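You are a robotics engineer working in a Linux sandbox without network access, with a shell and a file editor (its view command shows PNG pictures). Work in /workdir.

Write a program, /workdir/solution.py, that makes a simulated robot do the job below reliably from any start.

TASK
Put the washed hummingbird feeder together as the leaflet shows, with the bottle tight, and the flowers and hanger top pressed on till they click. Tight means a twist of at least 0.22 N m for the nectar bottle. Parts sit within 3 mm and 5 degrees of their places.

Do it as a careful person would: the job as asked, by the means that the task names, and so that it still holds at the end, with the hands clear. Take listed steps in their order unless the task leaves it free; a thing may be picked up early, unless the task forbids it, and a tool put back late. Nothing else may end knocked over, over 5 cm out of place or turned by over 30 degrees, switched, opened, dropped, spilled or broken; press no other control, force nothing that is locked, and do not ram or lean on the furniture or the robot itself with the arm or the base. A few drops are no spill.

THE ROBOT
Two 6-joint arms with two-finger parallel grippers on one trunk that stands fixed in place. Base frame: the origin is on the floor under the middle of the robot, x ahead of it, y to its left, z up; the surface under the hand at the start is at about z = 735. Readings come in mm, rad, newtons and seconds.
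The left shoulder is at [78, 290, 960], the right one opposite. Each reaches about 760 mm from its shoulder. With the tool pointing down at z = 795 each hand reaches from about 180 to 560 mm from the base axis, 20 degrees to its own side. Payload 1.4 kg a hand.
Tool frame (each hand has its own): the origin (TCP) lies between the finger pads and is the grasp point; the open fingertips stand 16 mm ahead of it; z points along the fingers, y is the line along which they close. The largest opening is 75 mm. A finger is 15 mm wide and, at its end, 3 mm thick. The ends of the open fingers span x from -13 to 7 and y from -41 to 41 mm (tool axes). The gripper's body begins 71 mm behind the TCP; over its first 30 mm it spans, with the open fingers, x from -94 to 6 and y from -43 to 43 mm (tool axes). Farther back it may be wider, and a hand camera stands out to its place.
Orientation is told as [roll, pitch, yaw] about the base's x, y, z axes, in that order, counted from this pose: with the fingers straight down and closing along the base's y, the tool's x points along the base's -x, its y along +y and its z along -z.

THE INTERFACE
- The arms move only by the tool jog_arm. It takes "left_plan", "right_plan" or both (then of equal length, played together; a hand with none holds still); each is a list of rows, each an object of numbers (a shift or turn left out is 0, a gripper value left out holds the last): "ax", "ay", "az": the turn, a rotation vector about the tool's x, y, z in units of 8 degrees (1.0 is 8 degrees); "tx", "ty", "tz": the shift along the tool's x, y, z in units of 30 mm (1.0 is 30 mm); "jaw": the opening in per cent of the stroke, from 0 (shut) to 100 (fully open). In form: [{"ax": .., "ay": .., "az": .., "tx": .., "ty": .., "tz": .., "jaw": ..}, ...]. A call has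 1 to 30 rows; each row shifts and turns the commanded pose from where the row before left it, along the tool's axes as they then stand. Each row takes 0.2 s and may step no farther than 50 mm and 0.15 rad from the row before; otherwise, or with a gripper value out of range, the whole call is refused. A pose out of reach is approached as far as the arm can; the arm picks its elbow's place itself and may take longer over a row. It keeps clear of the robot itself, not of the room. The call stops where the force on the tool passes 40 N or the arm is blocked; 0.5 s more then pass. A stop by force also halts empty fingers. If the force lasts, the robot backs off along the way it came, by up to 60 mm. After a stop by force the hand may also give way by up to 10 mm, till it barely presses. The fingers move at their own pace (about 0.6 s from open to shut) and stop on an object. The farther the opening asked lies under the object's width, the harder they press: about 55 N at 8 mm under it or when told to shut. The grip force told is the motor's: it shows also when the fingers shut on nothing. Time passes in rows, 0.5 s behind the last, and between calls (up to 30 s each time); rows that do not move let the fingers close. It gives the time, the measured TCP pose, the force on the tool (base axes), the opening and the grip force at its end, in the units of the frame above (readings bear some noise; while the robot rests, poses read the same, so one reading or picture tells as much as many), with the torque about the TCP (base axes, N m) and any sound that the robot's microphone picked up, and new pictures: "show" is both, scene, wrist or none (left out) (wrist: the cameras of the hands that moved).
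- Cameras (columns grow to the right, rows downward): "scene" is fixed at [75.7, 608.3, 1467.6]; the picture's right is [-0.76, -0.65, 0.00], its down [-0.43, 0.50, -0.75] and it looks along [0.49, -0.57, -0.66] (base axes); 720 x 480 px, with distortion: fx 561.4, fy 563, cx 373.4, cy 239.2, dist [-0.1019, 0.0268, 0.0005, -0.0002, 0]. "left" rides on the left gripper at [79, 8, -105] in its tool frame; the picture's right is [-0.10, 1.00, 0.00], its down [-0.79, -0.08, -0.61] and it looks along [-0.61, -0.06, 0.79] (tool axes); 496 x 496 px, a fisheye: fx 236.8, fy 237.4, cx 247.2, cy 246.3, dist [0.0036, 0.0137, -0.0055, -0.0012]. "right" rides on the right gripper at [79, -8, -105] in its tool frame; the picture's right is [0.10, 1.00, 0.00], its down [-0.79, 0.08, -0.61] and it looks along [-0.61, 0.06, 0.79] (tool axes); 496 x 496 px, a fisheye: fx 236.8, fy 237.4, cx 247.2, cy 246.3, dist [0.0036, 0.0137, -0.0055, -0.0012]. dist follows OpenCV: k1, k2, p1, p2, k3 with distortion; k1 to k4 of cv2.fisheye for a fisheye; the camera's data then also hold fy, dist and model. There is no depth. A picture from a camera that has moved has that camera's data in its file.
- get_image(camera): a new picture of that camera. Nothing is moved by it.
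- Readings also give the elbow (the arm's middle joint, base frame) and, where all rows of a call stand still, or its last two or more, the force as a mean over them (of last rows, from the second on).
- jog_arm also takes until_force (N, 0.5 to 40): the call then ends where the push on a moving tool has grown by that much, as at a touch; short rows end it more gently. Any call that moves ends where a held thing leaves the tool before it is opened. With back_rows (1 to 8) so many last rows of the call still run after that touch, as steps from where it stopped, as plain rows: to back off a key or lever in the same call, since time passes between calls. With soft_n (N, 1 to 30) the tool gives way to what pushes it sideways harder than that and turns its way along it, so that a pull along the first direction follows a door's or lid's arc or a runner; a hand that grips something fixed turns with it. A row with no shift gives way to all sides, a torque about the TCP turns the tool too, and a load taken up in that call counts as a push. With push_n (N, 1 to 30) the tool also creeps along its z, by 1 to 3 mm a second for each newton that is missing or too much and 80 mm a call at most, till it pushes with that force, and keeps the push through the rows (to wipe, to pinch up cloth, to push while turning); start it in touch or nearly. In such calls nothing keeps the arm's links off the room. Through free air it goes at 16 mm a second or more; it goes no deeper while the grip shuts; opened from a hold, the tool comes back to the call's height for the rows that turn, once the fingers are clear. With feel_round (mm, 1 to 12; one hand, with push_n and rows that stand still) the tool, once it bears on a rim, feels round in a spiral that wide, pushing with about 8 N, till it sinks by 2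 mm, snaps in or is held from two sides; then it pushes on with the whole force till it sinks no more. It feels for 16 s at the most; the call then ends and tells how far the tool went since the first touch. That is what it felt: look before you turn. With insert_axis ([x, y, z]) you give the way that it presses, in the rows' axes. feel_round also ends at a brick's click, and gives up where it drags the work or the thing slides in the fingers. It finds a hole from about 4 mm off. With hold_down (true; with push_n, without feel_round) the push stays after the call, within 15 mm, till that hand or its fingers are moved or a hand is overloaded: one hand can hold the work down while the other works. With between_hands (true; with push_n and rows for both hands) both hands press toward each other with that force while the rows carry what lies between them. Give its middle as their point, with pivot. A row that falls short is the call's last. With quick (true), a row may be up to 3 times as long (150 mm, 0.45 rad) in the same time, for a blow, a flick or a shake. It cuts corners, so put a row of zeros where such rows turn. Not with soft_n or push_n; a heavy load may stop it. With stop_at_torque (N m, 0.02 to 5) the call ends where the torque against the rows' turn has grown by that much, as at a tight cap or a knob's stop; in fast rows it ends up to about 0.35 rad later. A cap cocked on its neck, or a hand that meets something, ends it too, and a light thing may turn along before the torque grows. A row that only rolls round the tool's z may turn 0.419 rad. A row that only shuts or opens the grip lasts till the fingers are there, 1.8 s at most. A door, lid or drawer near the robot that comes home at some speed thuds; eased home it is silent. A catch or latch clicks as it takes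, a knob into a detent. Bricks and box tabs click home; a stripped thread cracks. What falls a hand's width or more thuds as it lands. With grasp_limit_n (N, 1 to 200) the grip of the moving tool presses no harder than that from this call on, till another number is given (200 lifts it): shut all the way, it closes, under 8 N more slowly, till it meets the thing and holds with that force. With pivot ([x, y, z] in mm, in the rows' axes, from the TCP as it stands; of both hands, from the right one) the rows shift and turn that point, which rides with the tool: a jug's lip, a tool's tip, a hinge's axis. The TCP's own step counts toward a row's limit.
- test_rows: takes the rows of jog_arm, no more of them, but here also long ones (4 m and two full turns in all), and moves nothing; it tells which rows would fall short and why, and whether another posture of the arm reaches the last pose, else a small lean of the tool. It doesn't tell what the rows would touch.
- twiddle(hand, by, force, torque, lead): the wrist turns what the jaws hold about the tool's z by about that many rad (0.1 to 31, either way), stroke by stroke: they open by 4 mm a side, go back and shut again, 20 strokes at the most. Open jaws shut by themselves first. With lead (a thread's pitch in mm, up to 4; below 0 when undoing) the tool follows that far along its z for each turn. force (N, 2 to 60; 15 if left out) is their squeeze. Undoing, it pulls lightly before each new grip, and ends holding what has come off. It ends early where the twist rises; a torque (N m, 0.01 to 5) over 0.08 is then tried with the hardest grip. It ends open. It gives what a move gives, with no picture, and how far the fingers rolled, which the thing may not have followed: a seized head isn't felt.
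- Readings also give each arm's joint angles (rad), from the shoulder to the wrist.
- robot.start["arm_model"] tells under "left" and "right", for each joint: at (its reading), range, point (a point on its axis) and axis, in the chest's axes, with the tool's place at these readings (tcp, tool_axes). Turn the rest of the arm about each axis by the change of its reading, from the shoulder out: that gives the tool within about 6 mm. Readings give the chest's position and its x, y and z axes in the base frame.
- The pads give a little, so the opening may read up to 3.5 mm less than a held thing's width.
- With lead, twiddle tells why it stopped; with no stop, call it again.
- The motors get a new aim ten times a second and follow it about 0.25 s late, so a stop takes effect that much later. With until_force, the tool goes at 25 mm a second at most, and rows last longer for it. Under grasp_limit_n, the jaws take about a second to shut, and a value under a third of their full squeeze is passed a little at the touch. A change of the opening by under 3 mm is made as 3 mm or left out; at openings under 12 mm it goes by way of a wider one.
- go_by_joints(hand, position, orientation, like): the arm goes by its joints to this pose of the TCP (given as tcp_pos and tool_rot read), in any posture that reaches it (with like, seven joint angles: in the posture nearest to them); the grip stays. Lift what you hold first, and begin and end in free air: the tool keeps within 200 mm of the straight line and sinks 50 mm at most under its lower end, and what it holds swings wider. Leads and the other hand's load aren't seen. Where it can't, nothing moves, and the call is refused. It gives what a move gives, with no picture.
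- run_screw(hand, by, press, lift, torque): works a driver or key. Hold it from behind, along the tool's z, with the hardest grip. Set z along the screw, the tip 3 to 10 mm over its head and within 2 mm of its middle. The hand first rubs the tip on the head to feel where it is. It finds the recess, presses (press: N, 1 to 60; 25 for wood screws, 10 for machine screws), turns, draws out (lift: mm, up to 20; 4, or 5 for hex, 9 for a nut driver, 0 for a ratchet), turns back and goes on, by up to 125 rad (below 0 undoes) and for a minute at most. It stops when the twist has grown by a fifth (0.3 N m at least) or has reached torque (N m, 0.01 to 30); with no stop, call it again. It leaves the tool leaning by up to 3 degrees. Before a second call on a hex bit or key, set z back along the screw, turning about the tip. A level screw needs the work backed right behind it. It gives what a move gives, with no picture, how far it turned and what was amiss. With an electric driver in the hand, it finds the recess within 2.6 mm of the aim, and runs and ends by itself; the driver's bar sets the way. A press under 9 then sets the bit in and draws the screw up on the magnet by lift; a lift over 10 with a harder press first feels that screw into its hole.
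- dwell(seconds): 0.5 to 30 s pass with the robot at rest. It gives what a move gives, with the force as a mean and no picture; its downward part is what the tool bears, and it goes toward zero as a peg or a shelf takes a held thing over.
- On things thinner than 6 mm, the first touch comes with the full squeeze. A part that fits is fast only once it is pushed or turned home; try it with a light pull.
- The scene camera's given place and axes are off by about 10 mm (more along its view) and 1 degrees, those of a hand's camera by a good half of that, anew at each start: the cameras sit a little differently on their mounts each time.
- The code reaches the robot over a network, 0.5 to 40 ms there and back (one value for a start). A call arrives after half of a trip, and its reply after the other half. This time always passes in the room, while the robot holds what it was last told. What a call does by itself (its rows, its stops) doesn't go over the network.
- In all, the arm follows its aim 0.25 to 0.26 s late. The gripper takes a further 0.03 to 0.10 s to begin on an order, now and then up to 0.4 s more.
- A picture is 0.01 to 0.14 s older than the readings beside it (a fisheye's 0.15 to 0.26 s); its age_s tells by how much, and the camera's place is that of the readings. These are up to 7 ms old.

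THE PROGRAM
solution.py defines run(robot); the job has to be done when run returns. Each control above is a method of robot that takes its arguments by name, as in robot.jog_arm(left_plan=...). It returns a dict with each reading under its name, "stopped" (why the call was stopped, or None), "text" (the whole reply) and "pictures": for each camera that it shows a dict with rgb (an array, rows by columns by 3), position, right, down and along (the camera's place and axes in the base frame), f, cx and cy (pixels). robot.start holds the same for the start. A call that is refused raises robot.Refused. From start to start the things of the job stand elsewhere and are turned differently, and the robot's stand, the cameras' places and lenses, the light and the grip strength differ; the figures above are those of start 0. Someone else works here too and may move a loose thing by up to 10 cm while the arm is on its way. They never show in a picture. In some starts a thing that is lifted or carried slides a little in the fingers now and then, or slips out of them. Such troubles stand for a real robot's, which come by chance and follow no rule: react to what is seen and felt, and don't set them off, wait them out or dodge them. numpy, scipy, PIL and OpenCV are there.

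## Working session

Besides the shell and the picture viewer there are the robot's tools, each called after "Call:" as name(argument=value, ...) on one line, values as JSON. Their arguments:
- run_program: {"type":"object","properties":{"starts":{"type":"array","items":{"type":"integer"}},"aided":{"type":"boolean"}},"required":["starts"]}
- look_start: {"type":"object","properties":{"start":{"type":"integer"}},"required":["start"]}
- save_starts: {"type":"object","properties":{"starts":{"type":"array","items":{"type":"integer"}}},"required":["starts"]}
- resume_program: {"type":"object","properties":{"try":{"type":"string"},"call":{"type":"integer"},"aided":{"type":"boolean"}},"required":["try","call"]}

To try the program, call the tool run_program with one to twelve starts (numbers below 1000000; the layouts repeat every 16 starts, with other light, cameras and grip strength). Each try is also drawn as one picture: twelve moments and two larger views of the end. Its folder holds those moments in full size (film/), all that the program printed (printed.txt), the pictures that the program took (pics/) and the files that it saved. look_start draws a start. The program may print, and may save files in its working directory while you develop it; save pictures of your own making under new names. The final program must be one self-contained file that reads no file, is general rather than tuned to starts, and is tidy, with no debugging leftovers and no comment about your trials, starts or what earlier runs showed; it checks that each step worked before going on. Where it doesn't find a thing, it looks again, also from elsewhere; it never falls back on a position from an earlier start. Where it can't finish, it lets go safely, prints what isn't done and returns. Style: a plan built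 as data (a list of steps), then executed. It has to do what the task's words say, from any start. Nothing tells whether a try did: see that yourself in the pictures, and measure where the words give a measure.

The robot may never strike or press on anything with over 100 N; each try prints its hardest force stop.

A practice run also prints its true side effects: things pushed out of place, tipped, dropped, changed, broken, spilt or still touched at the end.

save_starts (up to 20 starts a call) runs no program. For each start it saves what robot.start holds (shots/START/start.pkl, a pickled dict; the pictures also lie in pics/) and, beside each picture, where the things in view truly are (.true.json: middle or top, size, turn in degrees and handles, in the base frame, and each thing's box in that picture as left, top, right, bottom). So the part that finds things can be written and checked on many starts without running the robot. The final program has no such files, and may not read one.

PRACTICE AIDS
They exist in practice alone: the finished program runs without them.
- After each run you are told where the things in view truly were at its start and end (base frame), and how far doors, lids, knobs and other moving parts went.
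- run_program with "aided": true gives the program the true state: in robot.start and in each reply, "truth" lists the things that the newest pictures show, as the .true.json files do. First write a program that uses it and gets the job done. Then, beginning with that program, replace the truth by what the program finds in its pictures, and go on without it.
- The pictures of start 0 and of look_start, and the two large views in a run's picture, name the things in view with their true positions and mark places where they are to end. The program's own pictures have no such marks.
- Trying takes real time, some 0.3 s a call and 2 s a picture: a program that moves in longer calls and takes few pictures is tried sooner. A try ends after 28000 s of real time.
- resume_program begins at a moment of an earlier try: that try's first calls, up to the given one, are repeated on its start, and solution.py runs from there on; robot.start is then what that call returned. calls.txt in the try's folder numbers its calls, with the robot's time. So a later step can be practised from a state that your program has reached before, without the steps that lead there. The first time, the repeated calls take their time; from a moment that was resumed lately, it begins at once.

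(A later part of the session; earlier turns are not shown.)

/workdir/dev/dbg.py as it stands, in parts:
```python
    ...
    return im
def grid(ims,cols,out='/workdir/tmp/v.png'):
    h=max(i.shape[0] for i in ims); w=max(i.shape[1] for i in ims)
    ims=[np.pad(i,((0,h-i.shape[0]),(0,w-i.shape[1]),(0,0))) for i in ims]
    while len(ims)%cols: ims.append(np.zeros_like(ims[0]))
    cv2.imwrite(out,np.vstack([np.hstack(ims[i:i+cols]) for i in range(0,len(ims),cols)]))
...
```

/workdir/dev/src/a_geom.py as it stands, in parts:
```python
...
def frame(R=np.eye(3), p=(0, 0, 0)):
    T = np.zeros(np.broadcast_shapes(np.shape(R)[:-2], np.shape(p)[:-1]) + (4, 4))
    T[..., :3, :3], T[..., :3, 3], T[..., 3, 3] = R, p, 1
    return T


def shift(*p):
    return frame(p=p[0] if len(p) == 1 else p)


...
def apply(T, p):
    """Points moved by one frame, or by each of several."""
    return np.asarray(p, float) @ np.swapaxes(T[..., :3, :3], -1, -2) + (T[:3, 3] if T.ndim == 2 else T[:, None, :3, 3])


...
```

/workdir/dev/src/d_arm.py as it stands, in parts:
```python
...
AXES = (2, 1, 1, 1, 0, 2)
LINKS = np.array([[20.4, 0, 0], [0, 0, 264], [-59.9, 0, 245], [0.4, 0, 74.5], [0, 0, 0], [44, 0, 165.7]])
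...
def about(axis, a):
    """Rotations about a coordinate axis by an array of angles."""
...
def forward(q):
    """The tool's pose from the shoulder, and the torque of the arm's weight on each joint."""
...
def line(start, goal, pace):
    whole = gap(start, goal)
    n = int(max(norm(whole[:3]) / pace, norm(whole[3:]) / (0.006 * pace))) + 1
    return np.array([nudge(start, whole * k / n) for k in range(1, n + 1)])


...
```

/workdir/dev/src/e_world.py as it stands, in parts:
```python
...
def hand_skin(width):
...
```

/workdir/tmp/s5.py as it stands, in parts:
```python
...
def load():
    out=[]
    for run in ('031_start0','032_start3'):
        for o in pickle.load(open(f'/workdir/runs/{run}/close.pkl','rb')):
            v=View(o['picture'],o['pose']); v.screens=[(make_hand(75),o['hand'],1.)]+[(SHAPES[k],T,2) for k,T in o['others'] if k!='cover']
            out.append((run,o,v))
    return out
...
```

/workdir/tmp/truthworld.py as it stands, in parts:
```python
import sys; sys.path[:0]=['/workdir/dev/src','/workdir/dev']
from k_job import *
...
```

Call:
run_program(starts=[0,5], aided=true)

```text
start 0: the program ran to its end; ended at 38 s after 712 calls; force stops 0; side effects: none; picture: runs/036_start0/film.png
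truly, at the start (base frame, mm): nectar dish middle [613.0, -9.0, 773.0], turned 98.0 degrees; feeder cover middle [640.0, 235.0, 758.0], turned -90.0 degrees; perch middle [518.0, 305.0, 754.0], turned 180.0 degrees; perch middle [366.0, 256.0, 742.0], turned -111.0 degrees; perch middle [577.0, 127.0, 754.0], turned -78.0 degrees; perch middle [431.0, 265.0, 754.0], turned -18.0 degrees; perch middle [498.0, 375.0, 747.0], turned -30.0 degrees; perch middle [353.0, -66.0, 742.0], turned 100.0 degrees; feeding flower middle [515.0, -201.0, 755.0], turned -163.0 degrees; feeding flower middle [477.0, -289.0, 755.0], turned 21.0 degrees; feeding flower middle [498.0, -393.0, 743.0], turned 173.0 degrees; feeding flower middle [601.0, -395.0, 743.0], turned 34.0 degrees; feeding flower middle [391.0, -262.0, 743.0], turned -143.0 degrees; feeding flower middle [517.0, -337.0, 755.0], turned -179.0 degrees; nectar bottle middle [655.0, -200.0, 814.0], turned -90.0 degrees; hanger top middle [602.0, -273.0, 769.0], turned -9.0 degrees
truly, at the end (base frame, mm): nectar dish middle [613.0, -9.0, 773.0], turned 98.0 degrees; feeder cover middle [640.0, 235.0, 758.0], turned -90.0 degrees; perch middle [518.0, 305.0, 754.0], turned 180.0 degrees; perch middle [366.0, 256.0, 742.0], turned -111.0 degrees; perch middle [577.0, 127.0, 754.0], turned -78.0 degrees; perch middle [431.0, 265.0, 754.0], turned -18.0 degrees; perch middle [498.0, 375.0, 747.0], turned -30.0 degrees; perch middle [353.0, -66.0, 742.0], turned 100.0 degrees; feeding flower middle [515.0, -201.0, 755.0], turned -163.0 degrees; feeding flower middle [477.0, -289.0, 755.0], turned 21.0 degrees; feeding flower middle [498.0, -393.0, 743.0], turned 173.0 degrees; feeding flower middle [601.0, -395.0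, 743.0], turned 34.0 degrees; feeding flower middle [391.0, -262.0, 743.0], turned -143.0 degrees; feeding flower middle [517.0, -337.0, 755.0], turned -179.0 degrees; nectar bottle middle [655.0, -200.0, 814.0], turned -90.0 degrees; hanger top middle [602.0, -273.0, 769.0], turned -9.0 degrees
.0, 'tilt': 0, 'foot_top_z': [747.0, 763.0]}, {'name': 'feeding flower', 'centre': [498.0, -393.0, 743.0], 'size': [28.0, 29.0, 16.0], 'yaw': 173.0, 'tilt': 0, 'foot_top_z': [735.0, 751.0]}, {'name': 'feeding flower', 'centre': [601.0, -395.0, 743.0], 'size': [28.0, 29.0, 16.0], 'yaw': 34.0, 'tilt': 0, 'foot_top_z': [735.0, 751.0]}, {'name': 'feeding flower', 'centre': [391.0, -262.0, 743.0], 'size': [28.0, 29.0, 16.0], 'yaw': -143.0, 'tilt': 0, 'foot_top_z': [735.0, 752.0]}, {'name': 'feeding flower', 'centre': [517.0, -337.0, 755.0], 'size': [28.0, 29.0, 16.0], 'yaw': -179.0, 'tilt': 0, 'foot_top_z': [747.0, 763.0]}, {'name': 'nectar bottle', 'centre': [655.0, -200.0, 814.0], 'size': [54.0, 54.0, 134.0], 'yaw': -90.0, 'tilt': 0, 'foot_top_z': [747.0, 881.0]}, {'name': 'hanger top', 'centre': [602.0, -273.0, 769.0], 'size': [54.0, 54.0, 43.0], 'yaw': -9.0, 'tilt': 0, 'foot_top_z': [747.0, 790.0]}], 'pictures': {}}
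67.56684160232544
7.1 [0.0067, -0.0062, 0.011, -0.0052, 0.0129, 0.0116]
t: 7.8
left_tcp_pos: [240.9, 451.4, 978.0]
left_tool_rot: [0.016, 0.005, 0.003]
left_ft_force: [-0.1, -0.2, 0.1]
left_moment: [0.05, -0.02, 0.02]
left_width: 75.0
left_grip_force: 0.1
left_joint angles: [-0.583, -0.007, 0.0, 1.841, 1.304, 1.587, -0.579]
left_elbow: [75.0, 310.0, 1224.1]
right_tcp_po
7.8 [-0.1, 0.3, 0.0, 0.002, 0.002, -0.0]
[0.0006, -0.0008, 0.0005, -0.0002, 0.0028, 0.0005]
t: 8.5
left_tcp_pos: [240.7, 451.4, 986.5]
left_tool_rot: [0.014, 0.007, 0.003]
left_ft_force: [-0.8, -1.0, -0.4]
left_moment: [0.01, -0.05, -0.02]
left_width: 75.0
left_grip_force: 0.1
left_joint angles: [-0.583, -0.007, 0.0, 1.808, 1.339, 1.587, -0.579]
left_elbow: [75.0, 310.0, 1224.1]
right_tcp_
8.5 [-0.3, 0.3, -1.5, -0.0, 0.004, -0.0]
[-0.0002, -0.0026, -0.004, 0.0033, 0.0022, -0.0002]
[-0.0003, -0.0012, -0.0058, 0.0017, -0.0015, 0.0065]
[-0.0001, 0.0006, -0.0075, 0.0127, 0.0003, -0.0001]
[-0.0049, 0.0043, -0.002, 0.0014, 0.0, -0.0076]
t: 23.1
left_tcp_pos: [451.2, 401.9, 854.7]
left_tool_rot: [-0.295, -0.115, 1.515]
left_ft_force: [0.1, -0.2, 0.3]
left_moment: [0.05, 0.0, 0.01]
left_width: 75.0
left_grip_force: 0.1
left_joint angles: [-0.361, 0.393, 0.0, 1.895, 0.538, 1.552, 1.138]
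left_elbow: [173.1, 342.9, 1203.9]
right_tcp_pos
23.1 [-0.642, 1.371, 0.973, 0.004, -0.003, -0.002]
[-0.0033, 0.0046, -0.0028, 0.002, 0.0006, -0.0061]
[-0.0027, 0.0073, -0.0031, -0.0025, -0.0012, 0.0015]
[0.0083, -0.0065, 0.0084, -0.0028, 0.0026, 0.0033]
[-0.0016, 0.0011, 0.0084, -0.0141, 0.0002, -0.0013]

start 5: the program ran to its end; ended at 59 s after 712 calls; force stops 0; side effects: none; picture: runs/036_start5/film.png
truly, at the start (base frame, mm): nectar dish middle [600.0, 40.0, 773.0], turned -90.0 degrees; feeder cover middle [640.0, 285.0, 758.0], turned -90.0 degrees; perch middle [518.0, 355.0, 754.0], turned 180.0 degrees; perch middle [368.0, 299.0, 742.0], turned 10.0 degrees; perch middle [518.0, 205.0, 754.0], turned -180.0 degrees; perch middle [454.0, 379.0, 754.0], turned -59.0 degrees; perch middle [433.0, 259.0, 754.0], turned -174.0 degrees; perch middle [374.0, 3.0, 742.0], turned 46.0 degrees; feeding flower middle [538.0, -100.0, 755.0], turned -100.0 degrees; feeding flower middle [484.0, -209.0, 755.0], turned -56.0 degrees; feeding flower middle [548.0, -254.0, 755.0], turned 139.0 degrees; feeding flower middle [409.0, -170.0, 755.0], turned -56.0 degrees; feeding flower middle [373.0, -239.0, 743.0], turned -148.0 degrees; feeding flower middle [612.0, -348.0, 743.0], turned -150.0 degrees; nectar bottle middle [701.0, -148.0, 774.0], turned -139.0 degrees; hanger top middle [678.0, -337.0, 764.0], turned -65.0 degrees
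truly, at the end (base frame, mm): nectar dish middle [600.0, 40.0, 773.0], turned -90.0 degrees; feeder cover middle [640.0, 285.0, 758.0], turned -90.0 degrees; perch middle [518.0, 355.0, 754.0], turned 180.0 degrees; perch middle [368.0, 299.0, 742.0], turned 10.0 degrees; perch middle [518.0, 205.0, 754.0], turned -180.0 degrees; perch middle [454.0, 379.0, 754.0], turned -59.0 degrees; perch middle [433.0, 259.0, 754.0], turned -174.0 degrees; perch middle [374.0, 3.0, 742.0], turned 46.0 degrees; feeding flower middle [538.0, -100.0, 755.0], turned -100.0 degrees; feeding flower middle [484.0, -209.0, 755.0], turned -56.0 degrees; feeding flower middle [548.0, -254.0, 755.0], turned 139.0 degrees; feeding flower middle [409.0, -170.0, 755.0], turned -56.0 degrees; feeding flower middle [373.0, -239.0, 743.0], turned -148.0 degrees; feeding flower middle [612.0, -348.0, 743.0], turned -150.0 degrees; nectar bottle middle [701.0, -148.0, 774.0], turned -139.0 degrees; hanger top middle [678.0, -337.0, 764.0], turned -65.0 degrees
tilt': 0, 'foot_top_z': [747.0, 763.0]}, {'name': 'feeding flower', 'centre': [548.0, -254.0, 755.0], 'size': [28.0, 29.0, 16.0], 'yaw': 139.0, 'tilt': 0, 'foot_top_z': [747.0, 763.0]}, {'name': 'feeding flower', 'centre': [409.0, -170.0, 755.0], 'size': [28.0, 29.0, 16.0], 'yaw': -56.0, 'tilt': 0, 'foot_top_z': [747.0, 763.0]}, {'name': 'feeding flower', 'centre': [373.0, -239.0, 743.0], 'size': [28.0, 29.0, 16.0], 'yaw': -148.0, 'tilt': 0, 'foot_top_z': [735.0, 751.0]}, {'name': 'feeding flower', 'centre': [612.0, -348.0, 743.0], 'size': [28.0, 29.0, 16.0], 'yaw': -150.0, 'tilt': 0, 'foot_top_z': [735.0, 751.0]}, {'name': 'nectar bottle', 'centre': [701.0, -148.0, 774.0], 'size': [54.0, 54.0, 134.0], 'yaw': -139.0, 'tilt': 90, 'foot_top_z':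 [747.0, 801.0]}, {'name': 'hanger top', 'centre': [678.0, -337.0, 764.0], 'size': [54.0, 54.0, 43.0], 'yaw': -65.0, 'tilt': 18, 'foot_top_z': [733.0, 796.0]}], 'pictures': {}}
73.64917874336243
27.7 [-0.0032, -0.0064, 0.0026, -0.0002, 0.007, 0.0018]
t: 28.5
left_tcp_pos: [239.3, 452.0, 975.8]
left_tool_rot: [0.009, 0.005, 0.005]
left_ft_force: [-0.4, 0.2, 0.2]
left_moment: [-0.02, 0.0, 0.01]
left_width: 74.9
left_grip_force: 0.2
left_joint angles: [-0.592, -0.007, 0.0, 1.85, 1.299, 1.581, -0.586]
left_elbow: [75.1, 310.1, 1224.1]
right_tcp_pos:
28.5 [-0.3, -0.2, -0.2, -0.0, 0.002, -0.0]
[0.0007, -0.0002, -0.001, -0.0005, 0.0011, 0.0007]
t: 29.2
left_tcp_pos: [239.2, 452.0, 984.9]
left_tool_rot: [0.009, 0.005, 0.007]
left_ft_force: [0.0, -0.8, -0.4]
left_moment: [0.02, -0.04, 0.0]
left_width: 74.9
left_grip_force: 0.0
left_joint angles: [-0.593, -0.007, 0.0, 1.815, 1.333, 1.581, -0.586]
left_elbow: [75.1, 310.1, 1224.1]
right_tcp_po
29.2 [-0.4, -0.2, -1.1, -0.0, 0.002, 0.002]
[0.0002, -0.0, -0.0047, 0.003, 0.0011, 0.0022]
[0.001, 0.0093, -0.0103, -0.0009, 0.0018, 0.0035]
[-0.0009, -0.0063, 0.0043, 0.0035, 0.0009, -0.0029]
[-0.0019, 0.0064, 0.0033, -0.0041, 0.0008, -0.0029]
t: 44.0
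left_tcp_pos: [452.2, 401.8, 856.6]
left_tool_rot: [-0.297, -0.115, 1.517]
left_ft_force: [-0.8, 0.7, 0.9]
left_moment: [0.01, -0.01, -0.02]
left_width: 74.9
left_grip_force: 0.1
left_joint angles: [-0.36, 0.391, 0.0, 1.89, 0.543, 1.553, 1.141]
left_elbow: [172.9, 342.0, 1204.0]
right_tcp_po
44.0 [0.358, 1.271, 2.872, 0.003, -0.005, -0.001]
[-0.0022, 0.0063, 0.0026, -0.0032, 0.0007, -0.0032]
[-0.0017, 0.0061, -0.0036, -0.0055, -0.0018, 0.0056]
[0.0011, -0.0063, 0.0054, 0.0022, 0.0059, -0.003]
[-0.003, 0.003, 0.0054, -0.0122, 0.0012, -0.0042]
```

```bash
cd /workdir; head -c 1500 runs/036_start0/printed.txt; python - <<'E'
import pickle,re,collections
d=pickle.load(open('runs/036_start0/body.pkl','rb'))
c=collections.Counter()
for n,p,t in d:
    c[re.sub(r'[\d.]+','#',t)[:160]]+=1
for k,v in c.most_common(12): print(v,k)
E
```

```text
['stopped', 'text', 't', 'left_tcp_pos', 'left_tool_rot', 'left_ft_force', 'left_moment', 'left_width', 'left_grip_force', 'left_joint angles', 'left_elbow', 'right_tcp_pos', 'right_tool_rot', 'right_ft_force', 'right_moment', 'right_width', 'right_grip_force', 'right_joint angles', 'right_elbow', 'chest position', 'chest axes', 'truth', 'pictures', 'arm_model']
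every row is in reach
{'stopped': None, 'every row is in reach': '', 'truth': [{'name': 'nectar dish', 'centre': [613.0, -9.0, 773.0], 'size': [180.0, 164.0, 53.0], 'yaw': 98.0, 'tilt': 0, 'foot_top_z': [747.0, 800.0]}, {'name': 'feeder cover', 'centre': [640.0, 235.0, 758.0], 'size': [138.0, 159.0, 22.0], 'yaw': -90.0, 'tilt': 0, 'foot_top_z': [747.0, 769.0]}, {'name': 'perch', 'centre': [518.0, 305.0, 754.0], 'size': [40.0, 38.0, 15.0], 'yaw': 180.0, 'tilt': 0, 'foot_top_z': [747.0, 762.0]}, {'name': 'perch', 'centre': [366.0, 256.0, 742.0], 'size': [40.0, 38.0, 15.0], 'yaw': -111.0, 'tilt': 0, 'foot_top_z': [735.0, 750.0]}, {'name': 'perch', 'centre': [577.0, 127.0, 754.0], 'size': [40.0, 38.0, 15.0], 'yaw': -78.0, 'tilt': 0, 'foot_top_z': [747.0, 762.0]}, {'name': 'perch', 'centre': [431.0, 265.0, 754.0], 'size': [40.0, 38.0, 15.0], 'yaw': -18.0, 'tilt': 0, 'foot_top_z': [747.0, 762.0]}, {'name': 'perch', 'centre': [498.0, 375.0, 747.0], 'size': [40.0, 38.0, 15.0], 'yaw': -30.0, 'tilt': 20, 'foot_top_z': [731.0, 762.0]}, {'name': 'perch', 'centre': [353.0, -66.0, 742.0], 'size': [40.0, 38.0, 15.0], 'yaw': 100.0, '347 every row is in reach
20 right hand would fall short: row #, #, #, #, # (row #: the arm would meet the robot's body; short by # mm and # rad; no clear posture reaches the last pose from
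17 left hand would fall short: row #, #, #, #, #, #, #, #, #, #, # (row #: the arm would meet the robot's body; short by # mm and # rad; no clear posture reaches t
16 right hand would fall short: row #, #, #, #, #, #, #, #, #, #, #, # (row #: the arm would meet the robot's body; short by # mm and # rad; no clear posture reach
16 right hand would fall short: row #, #, #, #, #, #, #, # (row #: the arm would meet the robot's body; short by # mm and # rad; no clear posture reaches the last 
15 left hand would fall short: row #, #, #, #, # (row #: the arm would meet the robot's body; short by # mm and # rad; no clear posture reaches the last pose from 
14 left hand would fall short: row #, #, #, #, #, #, #, #, # (row #: the arm would meet the robot's body; short by # mm and # rad; no clear posture reaches the las
14 right hand would fall short: row #, #, #, #, #, #, #, #, #, #, #, #, #, #, # (row #: the arm would meet the robot's body; short by # mm and # rad; no clear post
13 left hand would fall short: row #, #, #, #, #, # (row #: the arm would meet the robot's body; short by # mm and # rad; no clear posture reaches the last pose fr
13 left hand would fall short: row #, #, #, #, #, #, #, #, #, #, #, #, #, #, # (row #: the arm would meet the robot's body; short by # mm and # rad; no clear postu
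13 right hand would fall short: row #, #, #, #, #, # (row #: the arm would meet the robot's body; short by # mm and # rad; no clear posture reaches the last pose f
12 left hand would fall short: row #, #, #, #, #, #, #, # (row #: the arm would meet the robot's body; short by # mm and # rad; no clear posture reaches the last p
```

```bash
cd /workdir; cat > tmp/body.py <<'E'
import sys; sys.path[:0]=['/workdir/dev/src','/workdir/dev']
from d_arm import *
import pickle,re,collections
rows=[];c=collections.Counter()
for run in ('036_start0','036_start5'):
  for n,p,t in pickle.load(open(f'runs/{run}/body.pkl','rb')):
    side=1 if n=='left' else -1
    if 'every row' in t: rows.append((side,p[-1],None)); continue
    m=re.search(r'row (\d+): ([^;]*)',t); k=int(m.group(1)); c[re.sub(r'\d','#',m.group(2))]+=1
    if 'body' in m.group(2) and k>=17: rows.append((side,p[k-2],p[k-1]))
print(c,len(rows))
def chain(q,side):
    R, p, pts, Rs = np.eye(3), np.array([60,300*side,960.]), [],[]
    for k, axis in enumerate(AXES):
        R = R @ about(axis, q[k]); pts.append(p); p = p + R @ LINKS[k]; Rs.append(R)
    return np.array(pts+[p])*[1,side,1]
pickle.dump(rows,open('tmp/bodyrows.pkl','wb'))
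import cv2
im=np.full((700,1400,3),255,np.uint8)
for s,a,b in rows:
    P=chain(a if b is None else (a+b)/2,s)
    for off,j in ((0,3),(700,4)):
        col=(200,200,200) if b is None else tuple(int(x) for x in cv2.applyColorMap(np.uint8([[np.clip((P[j,2]-780)/500*255,0,255)]]),cv2.COLORMAP_JET)[0,0])
        cv2.circle(im,(off+int(350+P[j,1]*0.9-100),int(500-P[j,0]*1.8)),2 if b is None else 4,col,-1)
for off in (0,700):
    for x in range(-100,300,50): cv2.line(im,(off,int(500-x*1.8)),(off+690,int(500-x*1.8)),(0,0,0) if x==0 else (225,225,225),1)
    for y in range(-200,500,100): cv2.line(im,(off+int(250+y*.9),0),(off+int(250+y*.9),700),(0,0,0) if y==0 else (225,225,225),1)
cv2.imwrite('tmp/v.png',im)
E
python tmp/body.py
```

```text
Counter({"the arm would meet the robot's body": 689, 'the arm would meet the other arm': 7}) 1290
```

View /workdir/tmp/v.png

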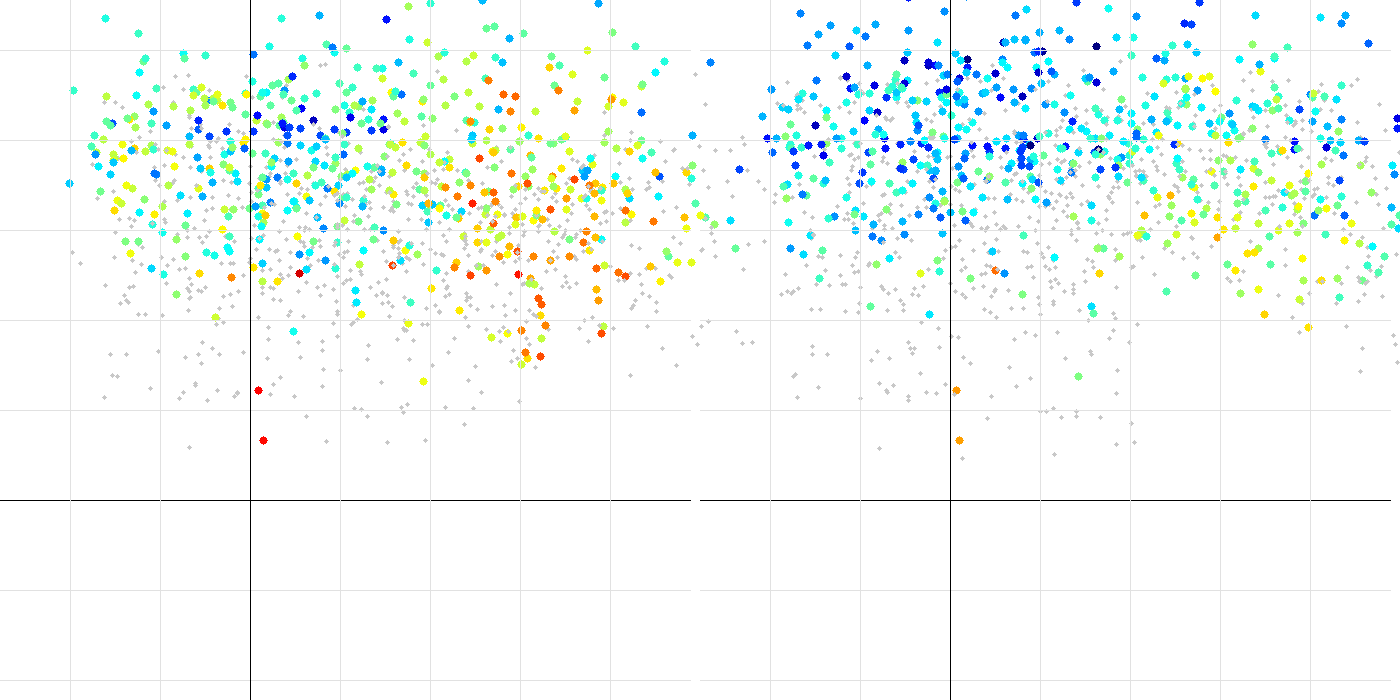

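```bash
cd /workdir; cat > tmp/body2.py <<'E'
import sys; sys.path[:0]=['/workdir/dev/src','/workdir/dev']
from e_world import *
import pickle,re,collections
free=[];hit=[]
for run in ('036_start0','036_start5'):
  for n,p,t in pickle.load(open(f'runs/{run}/body.pkl','rb')):
    side=1 if n=='left' else -1
    if 'every row' in t: free+=[(side,q) for q in p[14:]]; continue
    m=re.search(r'row (\d+): ([^;]*)',t); k=int(m.group(1))
    if 'body' in m.group(2) and k>=17: hit.append((side,p[k-1],p[k-2])); free+=[(side,q) for q in p[14:k-1]]
pickle.dump((free,hit),open('tmp/bodyrows.pkl','wb'))
def chain(q,side):
    R, p, pts, Rs = np.eye(3), np.array([60,300*side,960.]), [],[]
    for k, axis in enumerate(AXES):
        R = R @ about(axis, q[k]); pts.append(p); p = p + R @ LINKS[k]; Rs.append(R)
    return np.array(pts+[p]),frame(R,p)
import cv2
im=np.full((1000,1500,3),255,np.uint8)
def px(p,k):
    if k==0: return (int(250+p[1]*.9),int(420-p[0]*.9))
    if k==1: return (int(850+p[0]*1.2),int(950-(p[2]-650)*1.2))
for s,q,_ in hit[:250]:
    P,T=chain(q,s); P=P*[1,s,1]; cam=apply(T,[79,0,-105])*[1,s,1]; fl=apply(T,[-44,0,-100])*[1,s,1]
    for k in (0,1):
        cv2.line(im,px(P[2],k),px(P[3],k),(255,150,0),1);cv2.line(im,px(P[3],k),px(P[4],k),(0,160,0),1); cv2.line(im,px(P[4],k),px(fl,k),(200,200,200),1);cv2.circle(im,px(P[6],k),2,(0,0,0),-1); cv2.circle(im,px(cam,k),3,(0,0,255),-1)
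for k in (0,1): cv2.circle(im,px((60,300,960),k),8,(255,0,255),-1);cv2.circle(im,px((0,0,960),k),8,(0,0,0),2)
cv2.imwrite('tmp/v.png',im)
Q=np.array([q*[s,1,1,1,s,s] for s,q,_ in hit]); print(np.percentile(Q,[1,10,50,90,99],axis=0).round(2).tolist())
Q=np.array([q*[s,1,1,1,s,s] for s,q in free]); print(np.percentile(Q,[1,10,50,90,99],axis=0).round(2).tolist())
E
python tmp/body2.py
```

```text
[[-1.42, -1.07, 1.04, -1.33, -1.28, -1.81], [-1.29, -0.61, 1.61, -0.78, -0.89, -1.36], [-0.88, 0.28, 2.48, 0.41, -0.09, -0.03], [0.69, 0.87, 2.84, 1.05, 0.52, 1.33], [1.2, 1.13, 2.97, 1.35, 1.16, 1.82]]
[[-1.49, -0.88, 0.98, -1.25, -1.26, -1.85], [-1.24, -0.5, 1.54, -0.56, -0.84, -1.39], [-0.75, 0.06, 2.31, 0.43, -0.08, 0.0], [0.69, 0.72, 2.71, 1.11, 0.58, 1.34], [1.14, 1.07, 2.93, 1.37, 1.17, 1.86]]
```

View /workdir/tmp/v.png

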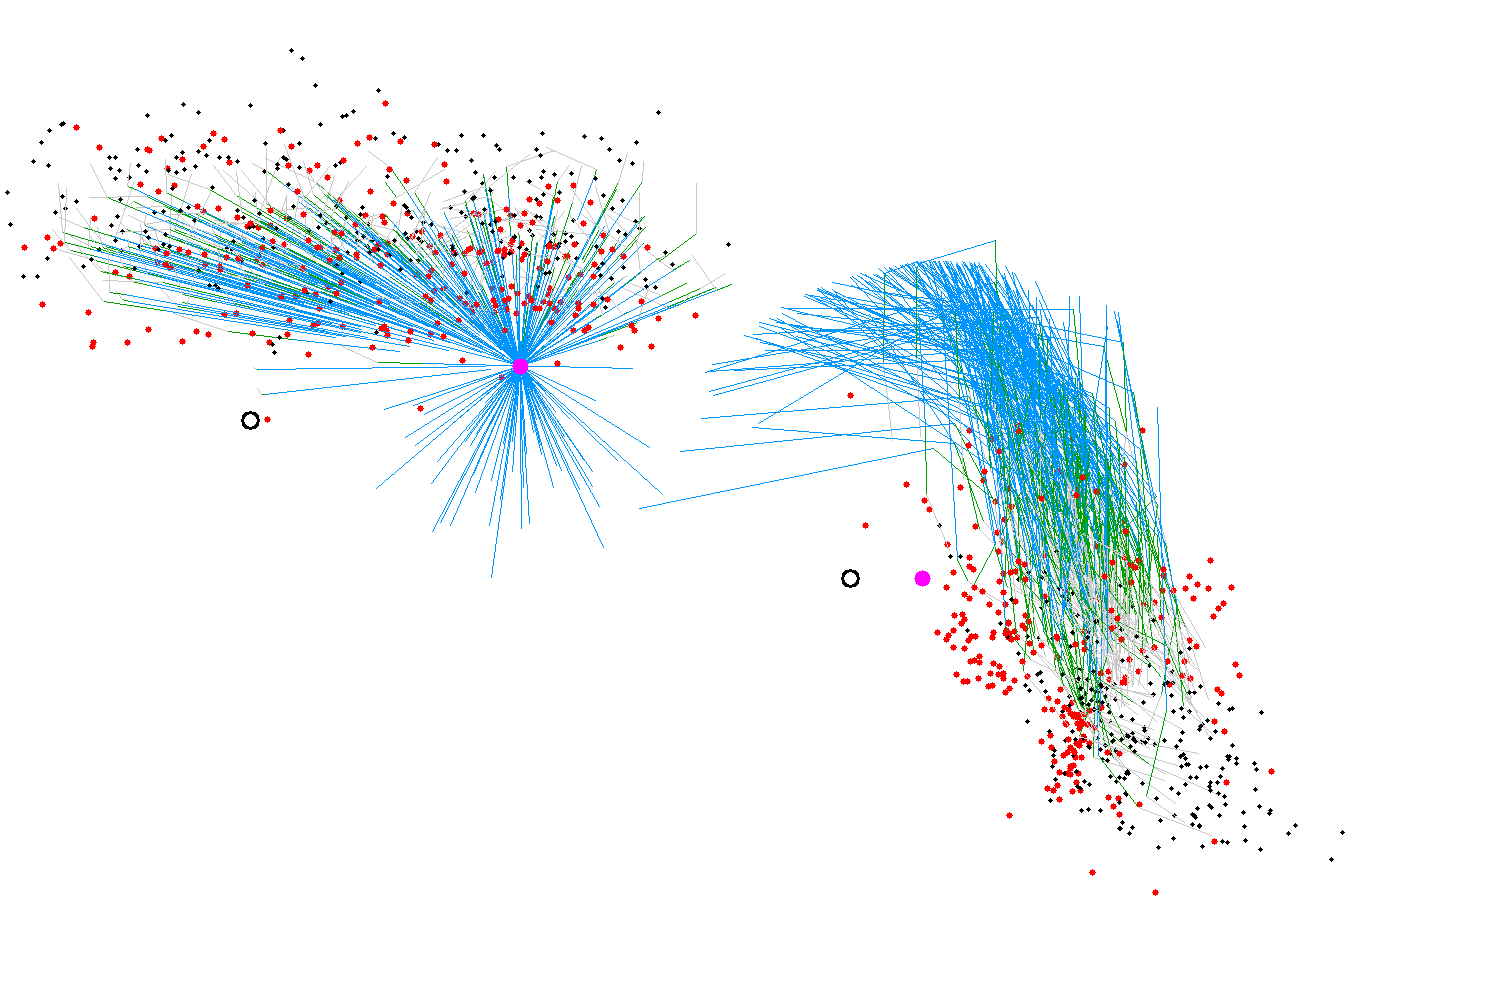

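```bash
cd /workdir; cat > tmp/body3.py <<'E'
import sys; sys.path[:0]=['/workdir/dev/src','/workdir/dev']
from e_world import *
import pickle
free,hit=pickle.load(open('tmp/bodyrows.pkl','rb'))
s=np.array([f[0] for f in free]); q=np.array([f[1] for f in free])
T=shift(np.c_[60+0*s,300*s,960+0*s])@forward(q)[0]
pts=hand_skin(75)[::3]
P=apply(T,pts)*np.c_[1+0*s,s,1+0*s][:,None]; P=P.reshape(-1,3).astype(np.float32)
im=np.full((900,1500,3),255,np.uint8)
for k,(a,b) in enumerate(((-150,-50),(-50,150),(150,240),(260,340),(400,500))):
    m=(P[:,1]>a)&(P[:,1]<b)&(P[:,0]<290)&(P[:,0]>-10)&(P[:,2]>700)&(P[:,2]<1140)
    im[(440-(P[m,2]-700)).astype(int),(k*300+P[m,0]+10).astype(int)]=0
    for x in range(0,300,50): im[:440,k*300+10+x]=(0,0,255) if x==0 else (255,150,0)
for z in range(700,1140,50): im[440-(z-700),:]=(255,150,0) if z%100 else (0,0,255)
for k,(a,b) in enumerate(((800,880),(920,1000))):
    m=(P[:,2]>a)&(P[:,2]<b)&(P[:,0]<390)&(P[:,0]>-10)&(P[:,1]>-190)&(P[:,1]<540)
    im[(880-P[m,0]).astype(int),(k*750+200+P[m,1]).astype(int)]=0
    for y in range(-100,600,100): im[480:,k*750+200+y]=(0,0,255) if y==0 else (255,150,0)
for x in range(0,400,50): im[880-x]=(255,150,0)
cv2.imwrite('tmp/v.png',im)
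E
python tmp/body3.py
```

```text
(no output)
```

View /workdir/tmp/v.png

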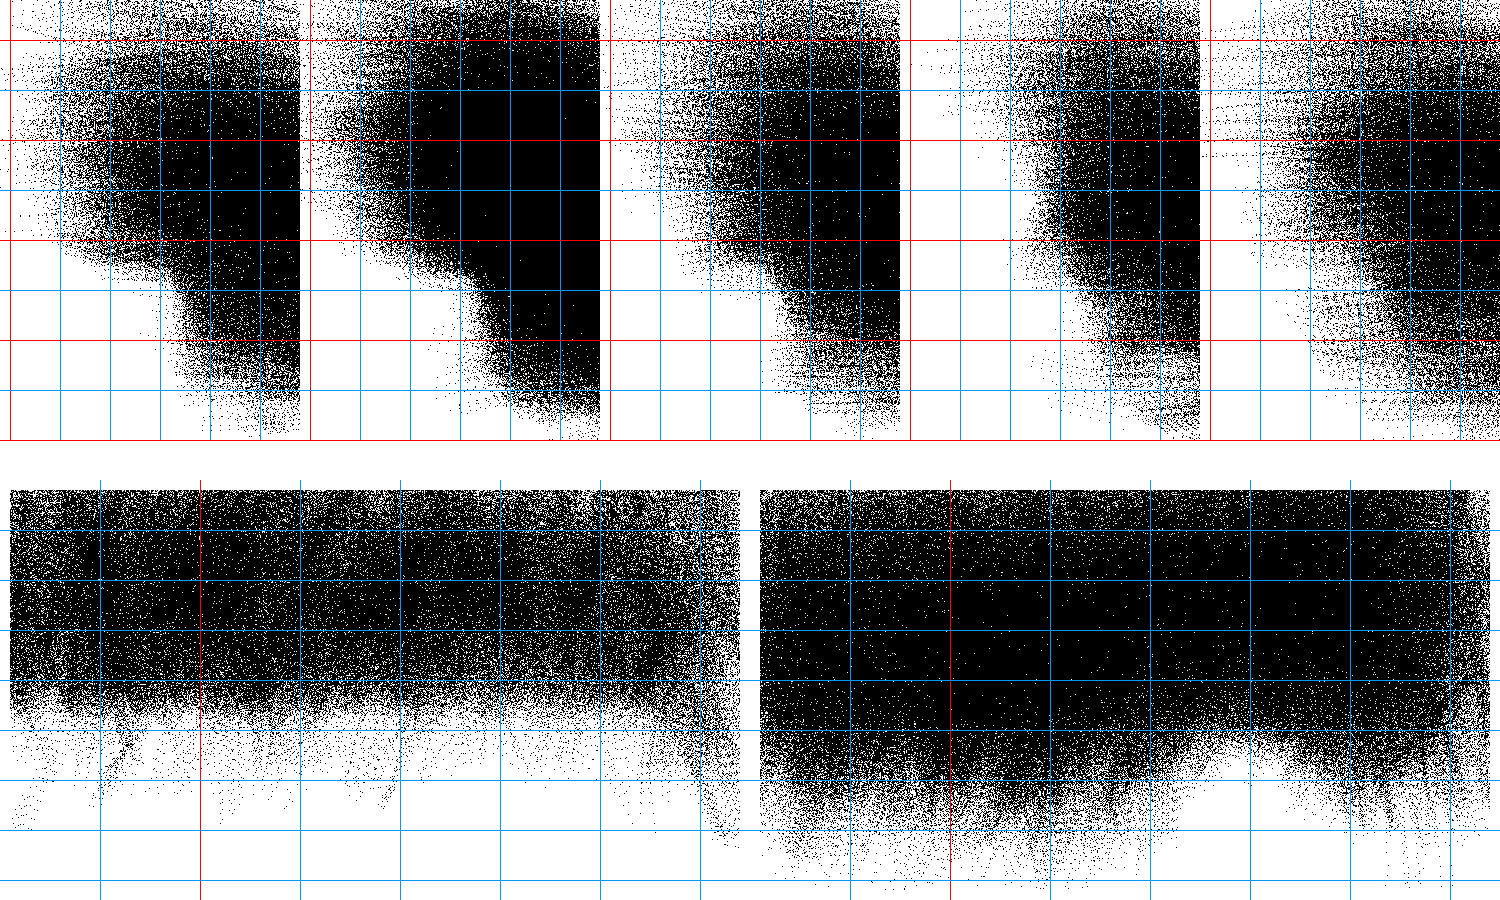

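```bash
cd /workdir; cat > tmp/body4.py <<'E'
import sys; sys.path[:0]=['/workdir/dev/src','/workdir/dev']
from e_world import *
import pickle
free,hit=pickle.load(open('tmp/bodyrows.pkl','rb'))
def poses(L,i):
    s=np.array([f[0] for f in L]); q=np.array([f[i] for f in L])
    return shift(np.c_[60+0*s,300*s,960+0*s])@forward(q)[0],s,q
F,sf,qf=poses(free[::3],1); H,sh,qh=poses(hit,1); B,sb,qb=poses(hit,2)
def clear(T,s,x,full=False):
    sph=x[4:].reshape(-1,4)
    p=apply(T,sph[:,:3]); p[...,1]=abs(p[...,1])
    d=np.stack([p[...,0]-x[0],p[...,2]-x[1],p[...,1]-x[3]*10],-1)
    beam=norm(np.maximum(d,0),axis=-1)+np.minimum(d.max(-1),0)
    col=norm(p-np.stack([60+0*p[...,0],300+0*p[...,0],np.clip(p[...,2],800,960)],-1),axis=-1)-x[2]
    r=np.stack([beam,col],-1)-sph[:,3][:,None]
    return r if full else r.min((1,2))
x0=np.r_[140,850,50,45, 79,0,-105,35, -44,0,-85,55, -44,0,-166,45, -44,0,-210,45, -10,0,-20,40]
def res(x):
    return np.r_[np.minimum(clear(F,sf,x),0),np.minimum(clear(B,sb,x),0),np.maximum(clear(H,sh,x),0),(x-x0)*0.1]
r=least_squares(res,x0,loss='soft_l1',f_scale=2); x=r.x
print(x[:4].round(1),x[4:].reshape(-1,4).round(1))
for nm,T,s in (('free',F,sf),('before',B,sb),('hit',H,sh)): print(nm,np.percentile(clear(T,s,x),[0,1,5,50,90,95,98,100]).round(1))
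c=clear(H,sh,x); f=clear(H,sh,x,True).reshape(len(H),-1).argmin(1); print(np.bincount(f))
for k in np.argsort(-c)[:14]: print(c[k].round(),sh[k],qh[k].round(2).tolist(),H[k,:3,3].round())
E
python tmp/body4.py
```

```text
[166.3 862.1  67.   42.5] [[  84.1   -2.8 -116.5   10.2]
 [ -37.9   -0.4  -65.4   61.9]
 [ -38.3   -0.8 -174.2   26.2]
 [ -59.8   -8.6 -232.1    5.5]
 [ -17.1    3.1  -14.1   35.2]]
free [-34.6  -3.5   7.5  63.9 129.2 148.  168.6 219.6]
before [-44.3 -18.5 -10.9   5.9  14.3  17.5  21.7 118.2]
hit [-54.  -26.8 -18.9  -2.    7.5  10.4  13.9 119.9]
[111  77 208  51  32   3  24   0  78   2]
120.0 -1 [1.33, -0.08, 1.82, 1.33, -0.05, 1.54] [  74.  -27. 1004.]
94.0 -1 [1.59, 0.07, 1.76, 1.27, 0.04, -0.72] [ 92. -33. 978.]
93.0 -1 [1.68, 0.05, 1.8, 1.24, 0.12, -0.92] [ 84. -25. 978.]
47.0 -1 [-0.93, 0.84, 2.63, -1.11, -0.75, 0.69] [ 342. -454.  734.]
40.0 -1 [1.01, 0.87, 2.35, -1.3, 0.16, -0.55] [350.  74. 766.]
29.0 1 [-1.39, 0.23, 1.84, 0.9, -0.01, -1.14] [ 86. -47. 911.]
26.0 1 [1.01, -0.1, 2.36, 1.16, 0.65, 0.06] [207. 350. 924.]
21.0 1 [1.14, -0.1, 2.49, 0.67, 0.05, 0.4] [130. 470. 842.]
17.0 -1 [0.9, 1.06, 2.37, -1.4, 0.5, -1.49] [411. -46. 748.]
16.0 1 [1.26, 0.27, 2.43, 0.55, 0.52, -0.78] [224. 454. 821.]
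15.0 -1 [-1.02, -0.37, 2.36, 1.18, -0.42, -0.04] [ 179. -368.  936.]
14.0 1 [-1.17, 0.82, 2.24, -1.26, -0.46, 1.24] [ 354. -105.  840.]
14.0 -1 [1.55, -0.58, 2.78, 0.2, 0.27, -0.77] [140. -64. 897.]
14.0 1 [-1.17, 0.91, 2.03, -1.04, -0.23, 1.49] [ 350. -173.  816.]
```

```bash
cd /workdir; cat >> tmp/body4.py <<'E'
best=None
rng=np.random.default_rng(0)
for it in range(12):
    x0=np.r_[150,855,55,42, 79,0,-110,25, -44,0,-80,60, -44,0,-166,40, -44,0,-240,40, -15,0,-15,40,-44,0,-125,40]+rng.normal(size=28)*np.r_[10,10,5,2,[8]*24]
    r=least_squares(res,x0,loss='soft_l1',f_scale=2)
    if best is None or r.cost<best.cost: best=r
x=best.x; print(x[:4].round(1),x[4:].reshape(-1,4).round(1))
for nm,T,s in (('free',F,sf),('before',B,sb),('hit',H,sh)): print(nm,np.percentile(clear(T,s,x),[0,1,5,50,90,95,98,100]).round(1))
x=np.r_[165,860,65,43, 84,0,-115,25, -38,0,-65,75, -40,0,-175,42, -55,0,-235,25, -17,0,-15,47]
for nm,T,s in (('free',F,sf),('before',B,sb),('hit',H,sh)): print(nm,np.percentile(clear(T,s,x),[0,1,5,50,90,95,98,100]).round(1))
E
python tmp/body4.py | tail -13
```

```text
14.0 1 [-1.17, 0.91, 2.03, -1.04, -0.23, 1.49] [ 350. -173.  816.]
[166.  862.5  66.6  42.4] [[  84.4   -2.8 -116.8   10.3]
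 [ -36.5    0.5  -64.9   61.3]
 [ -38.7   -0.2 -174.1   26.8]
 [ -60.6   -9.9 -233.2    4.3]
 [ -17.5    2.7  -13.5   35. ]
 [ -62.5  -27.   -64.9   33.7]]
free [-34.7  -4.2   7.4  63.8 129.  147.8 168.6 219.3]
before [-44.4 -18.  -11.    6.1  13.7  17.7  21.7 117.3]
hit [-54.1 -26.8 -18.4  -2.    7.   10.3  13.8 119. ]
free [-48.  -16.   -5.   52.2 117.5 136.2 156.1 199.9]
before [-57.5 -34.3 -22.3  -6.1   2.2   5.7   8.7 109.2]
hit [-67.2 -43.6 -30.2 -14.1  -4.1  -1.8   1.8 110.9]
```

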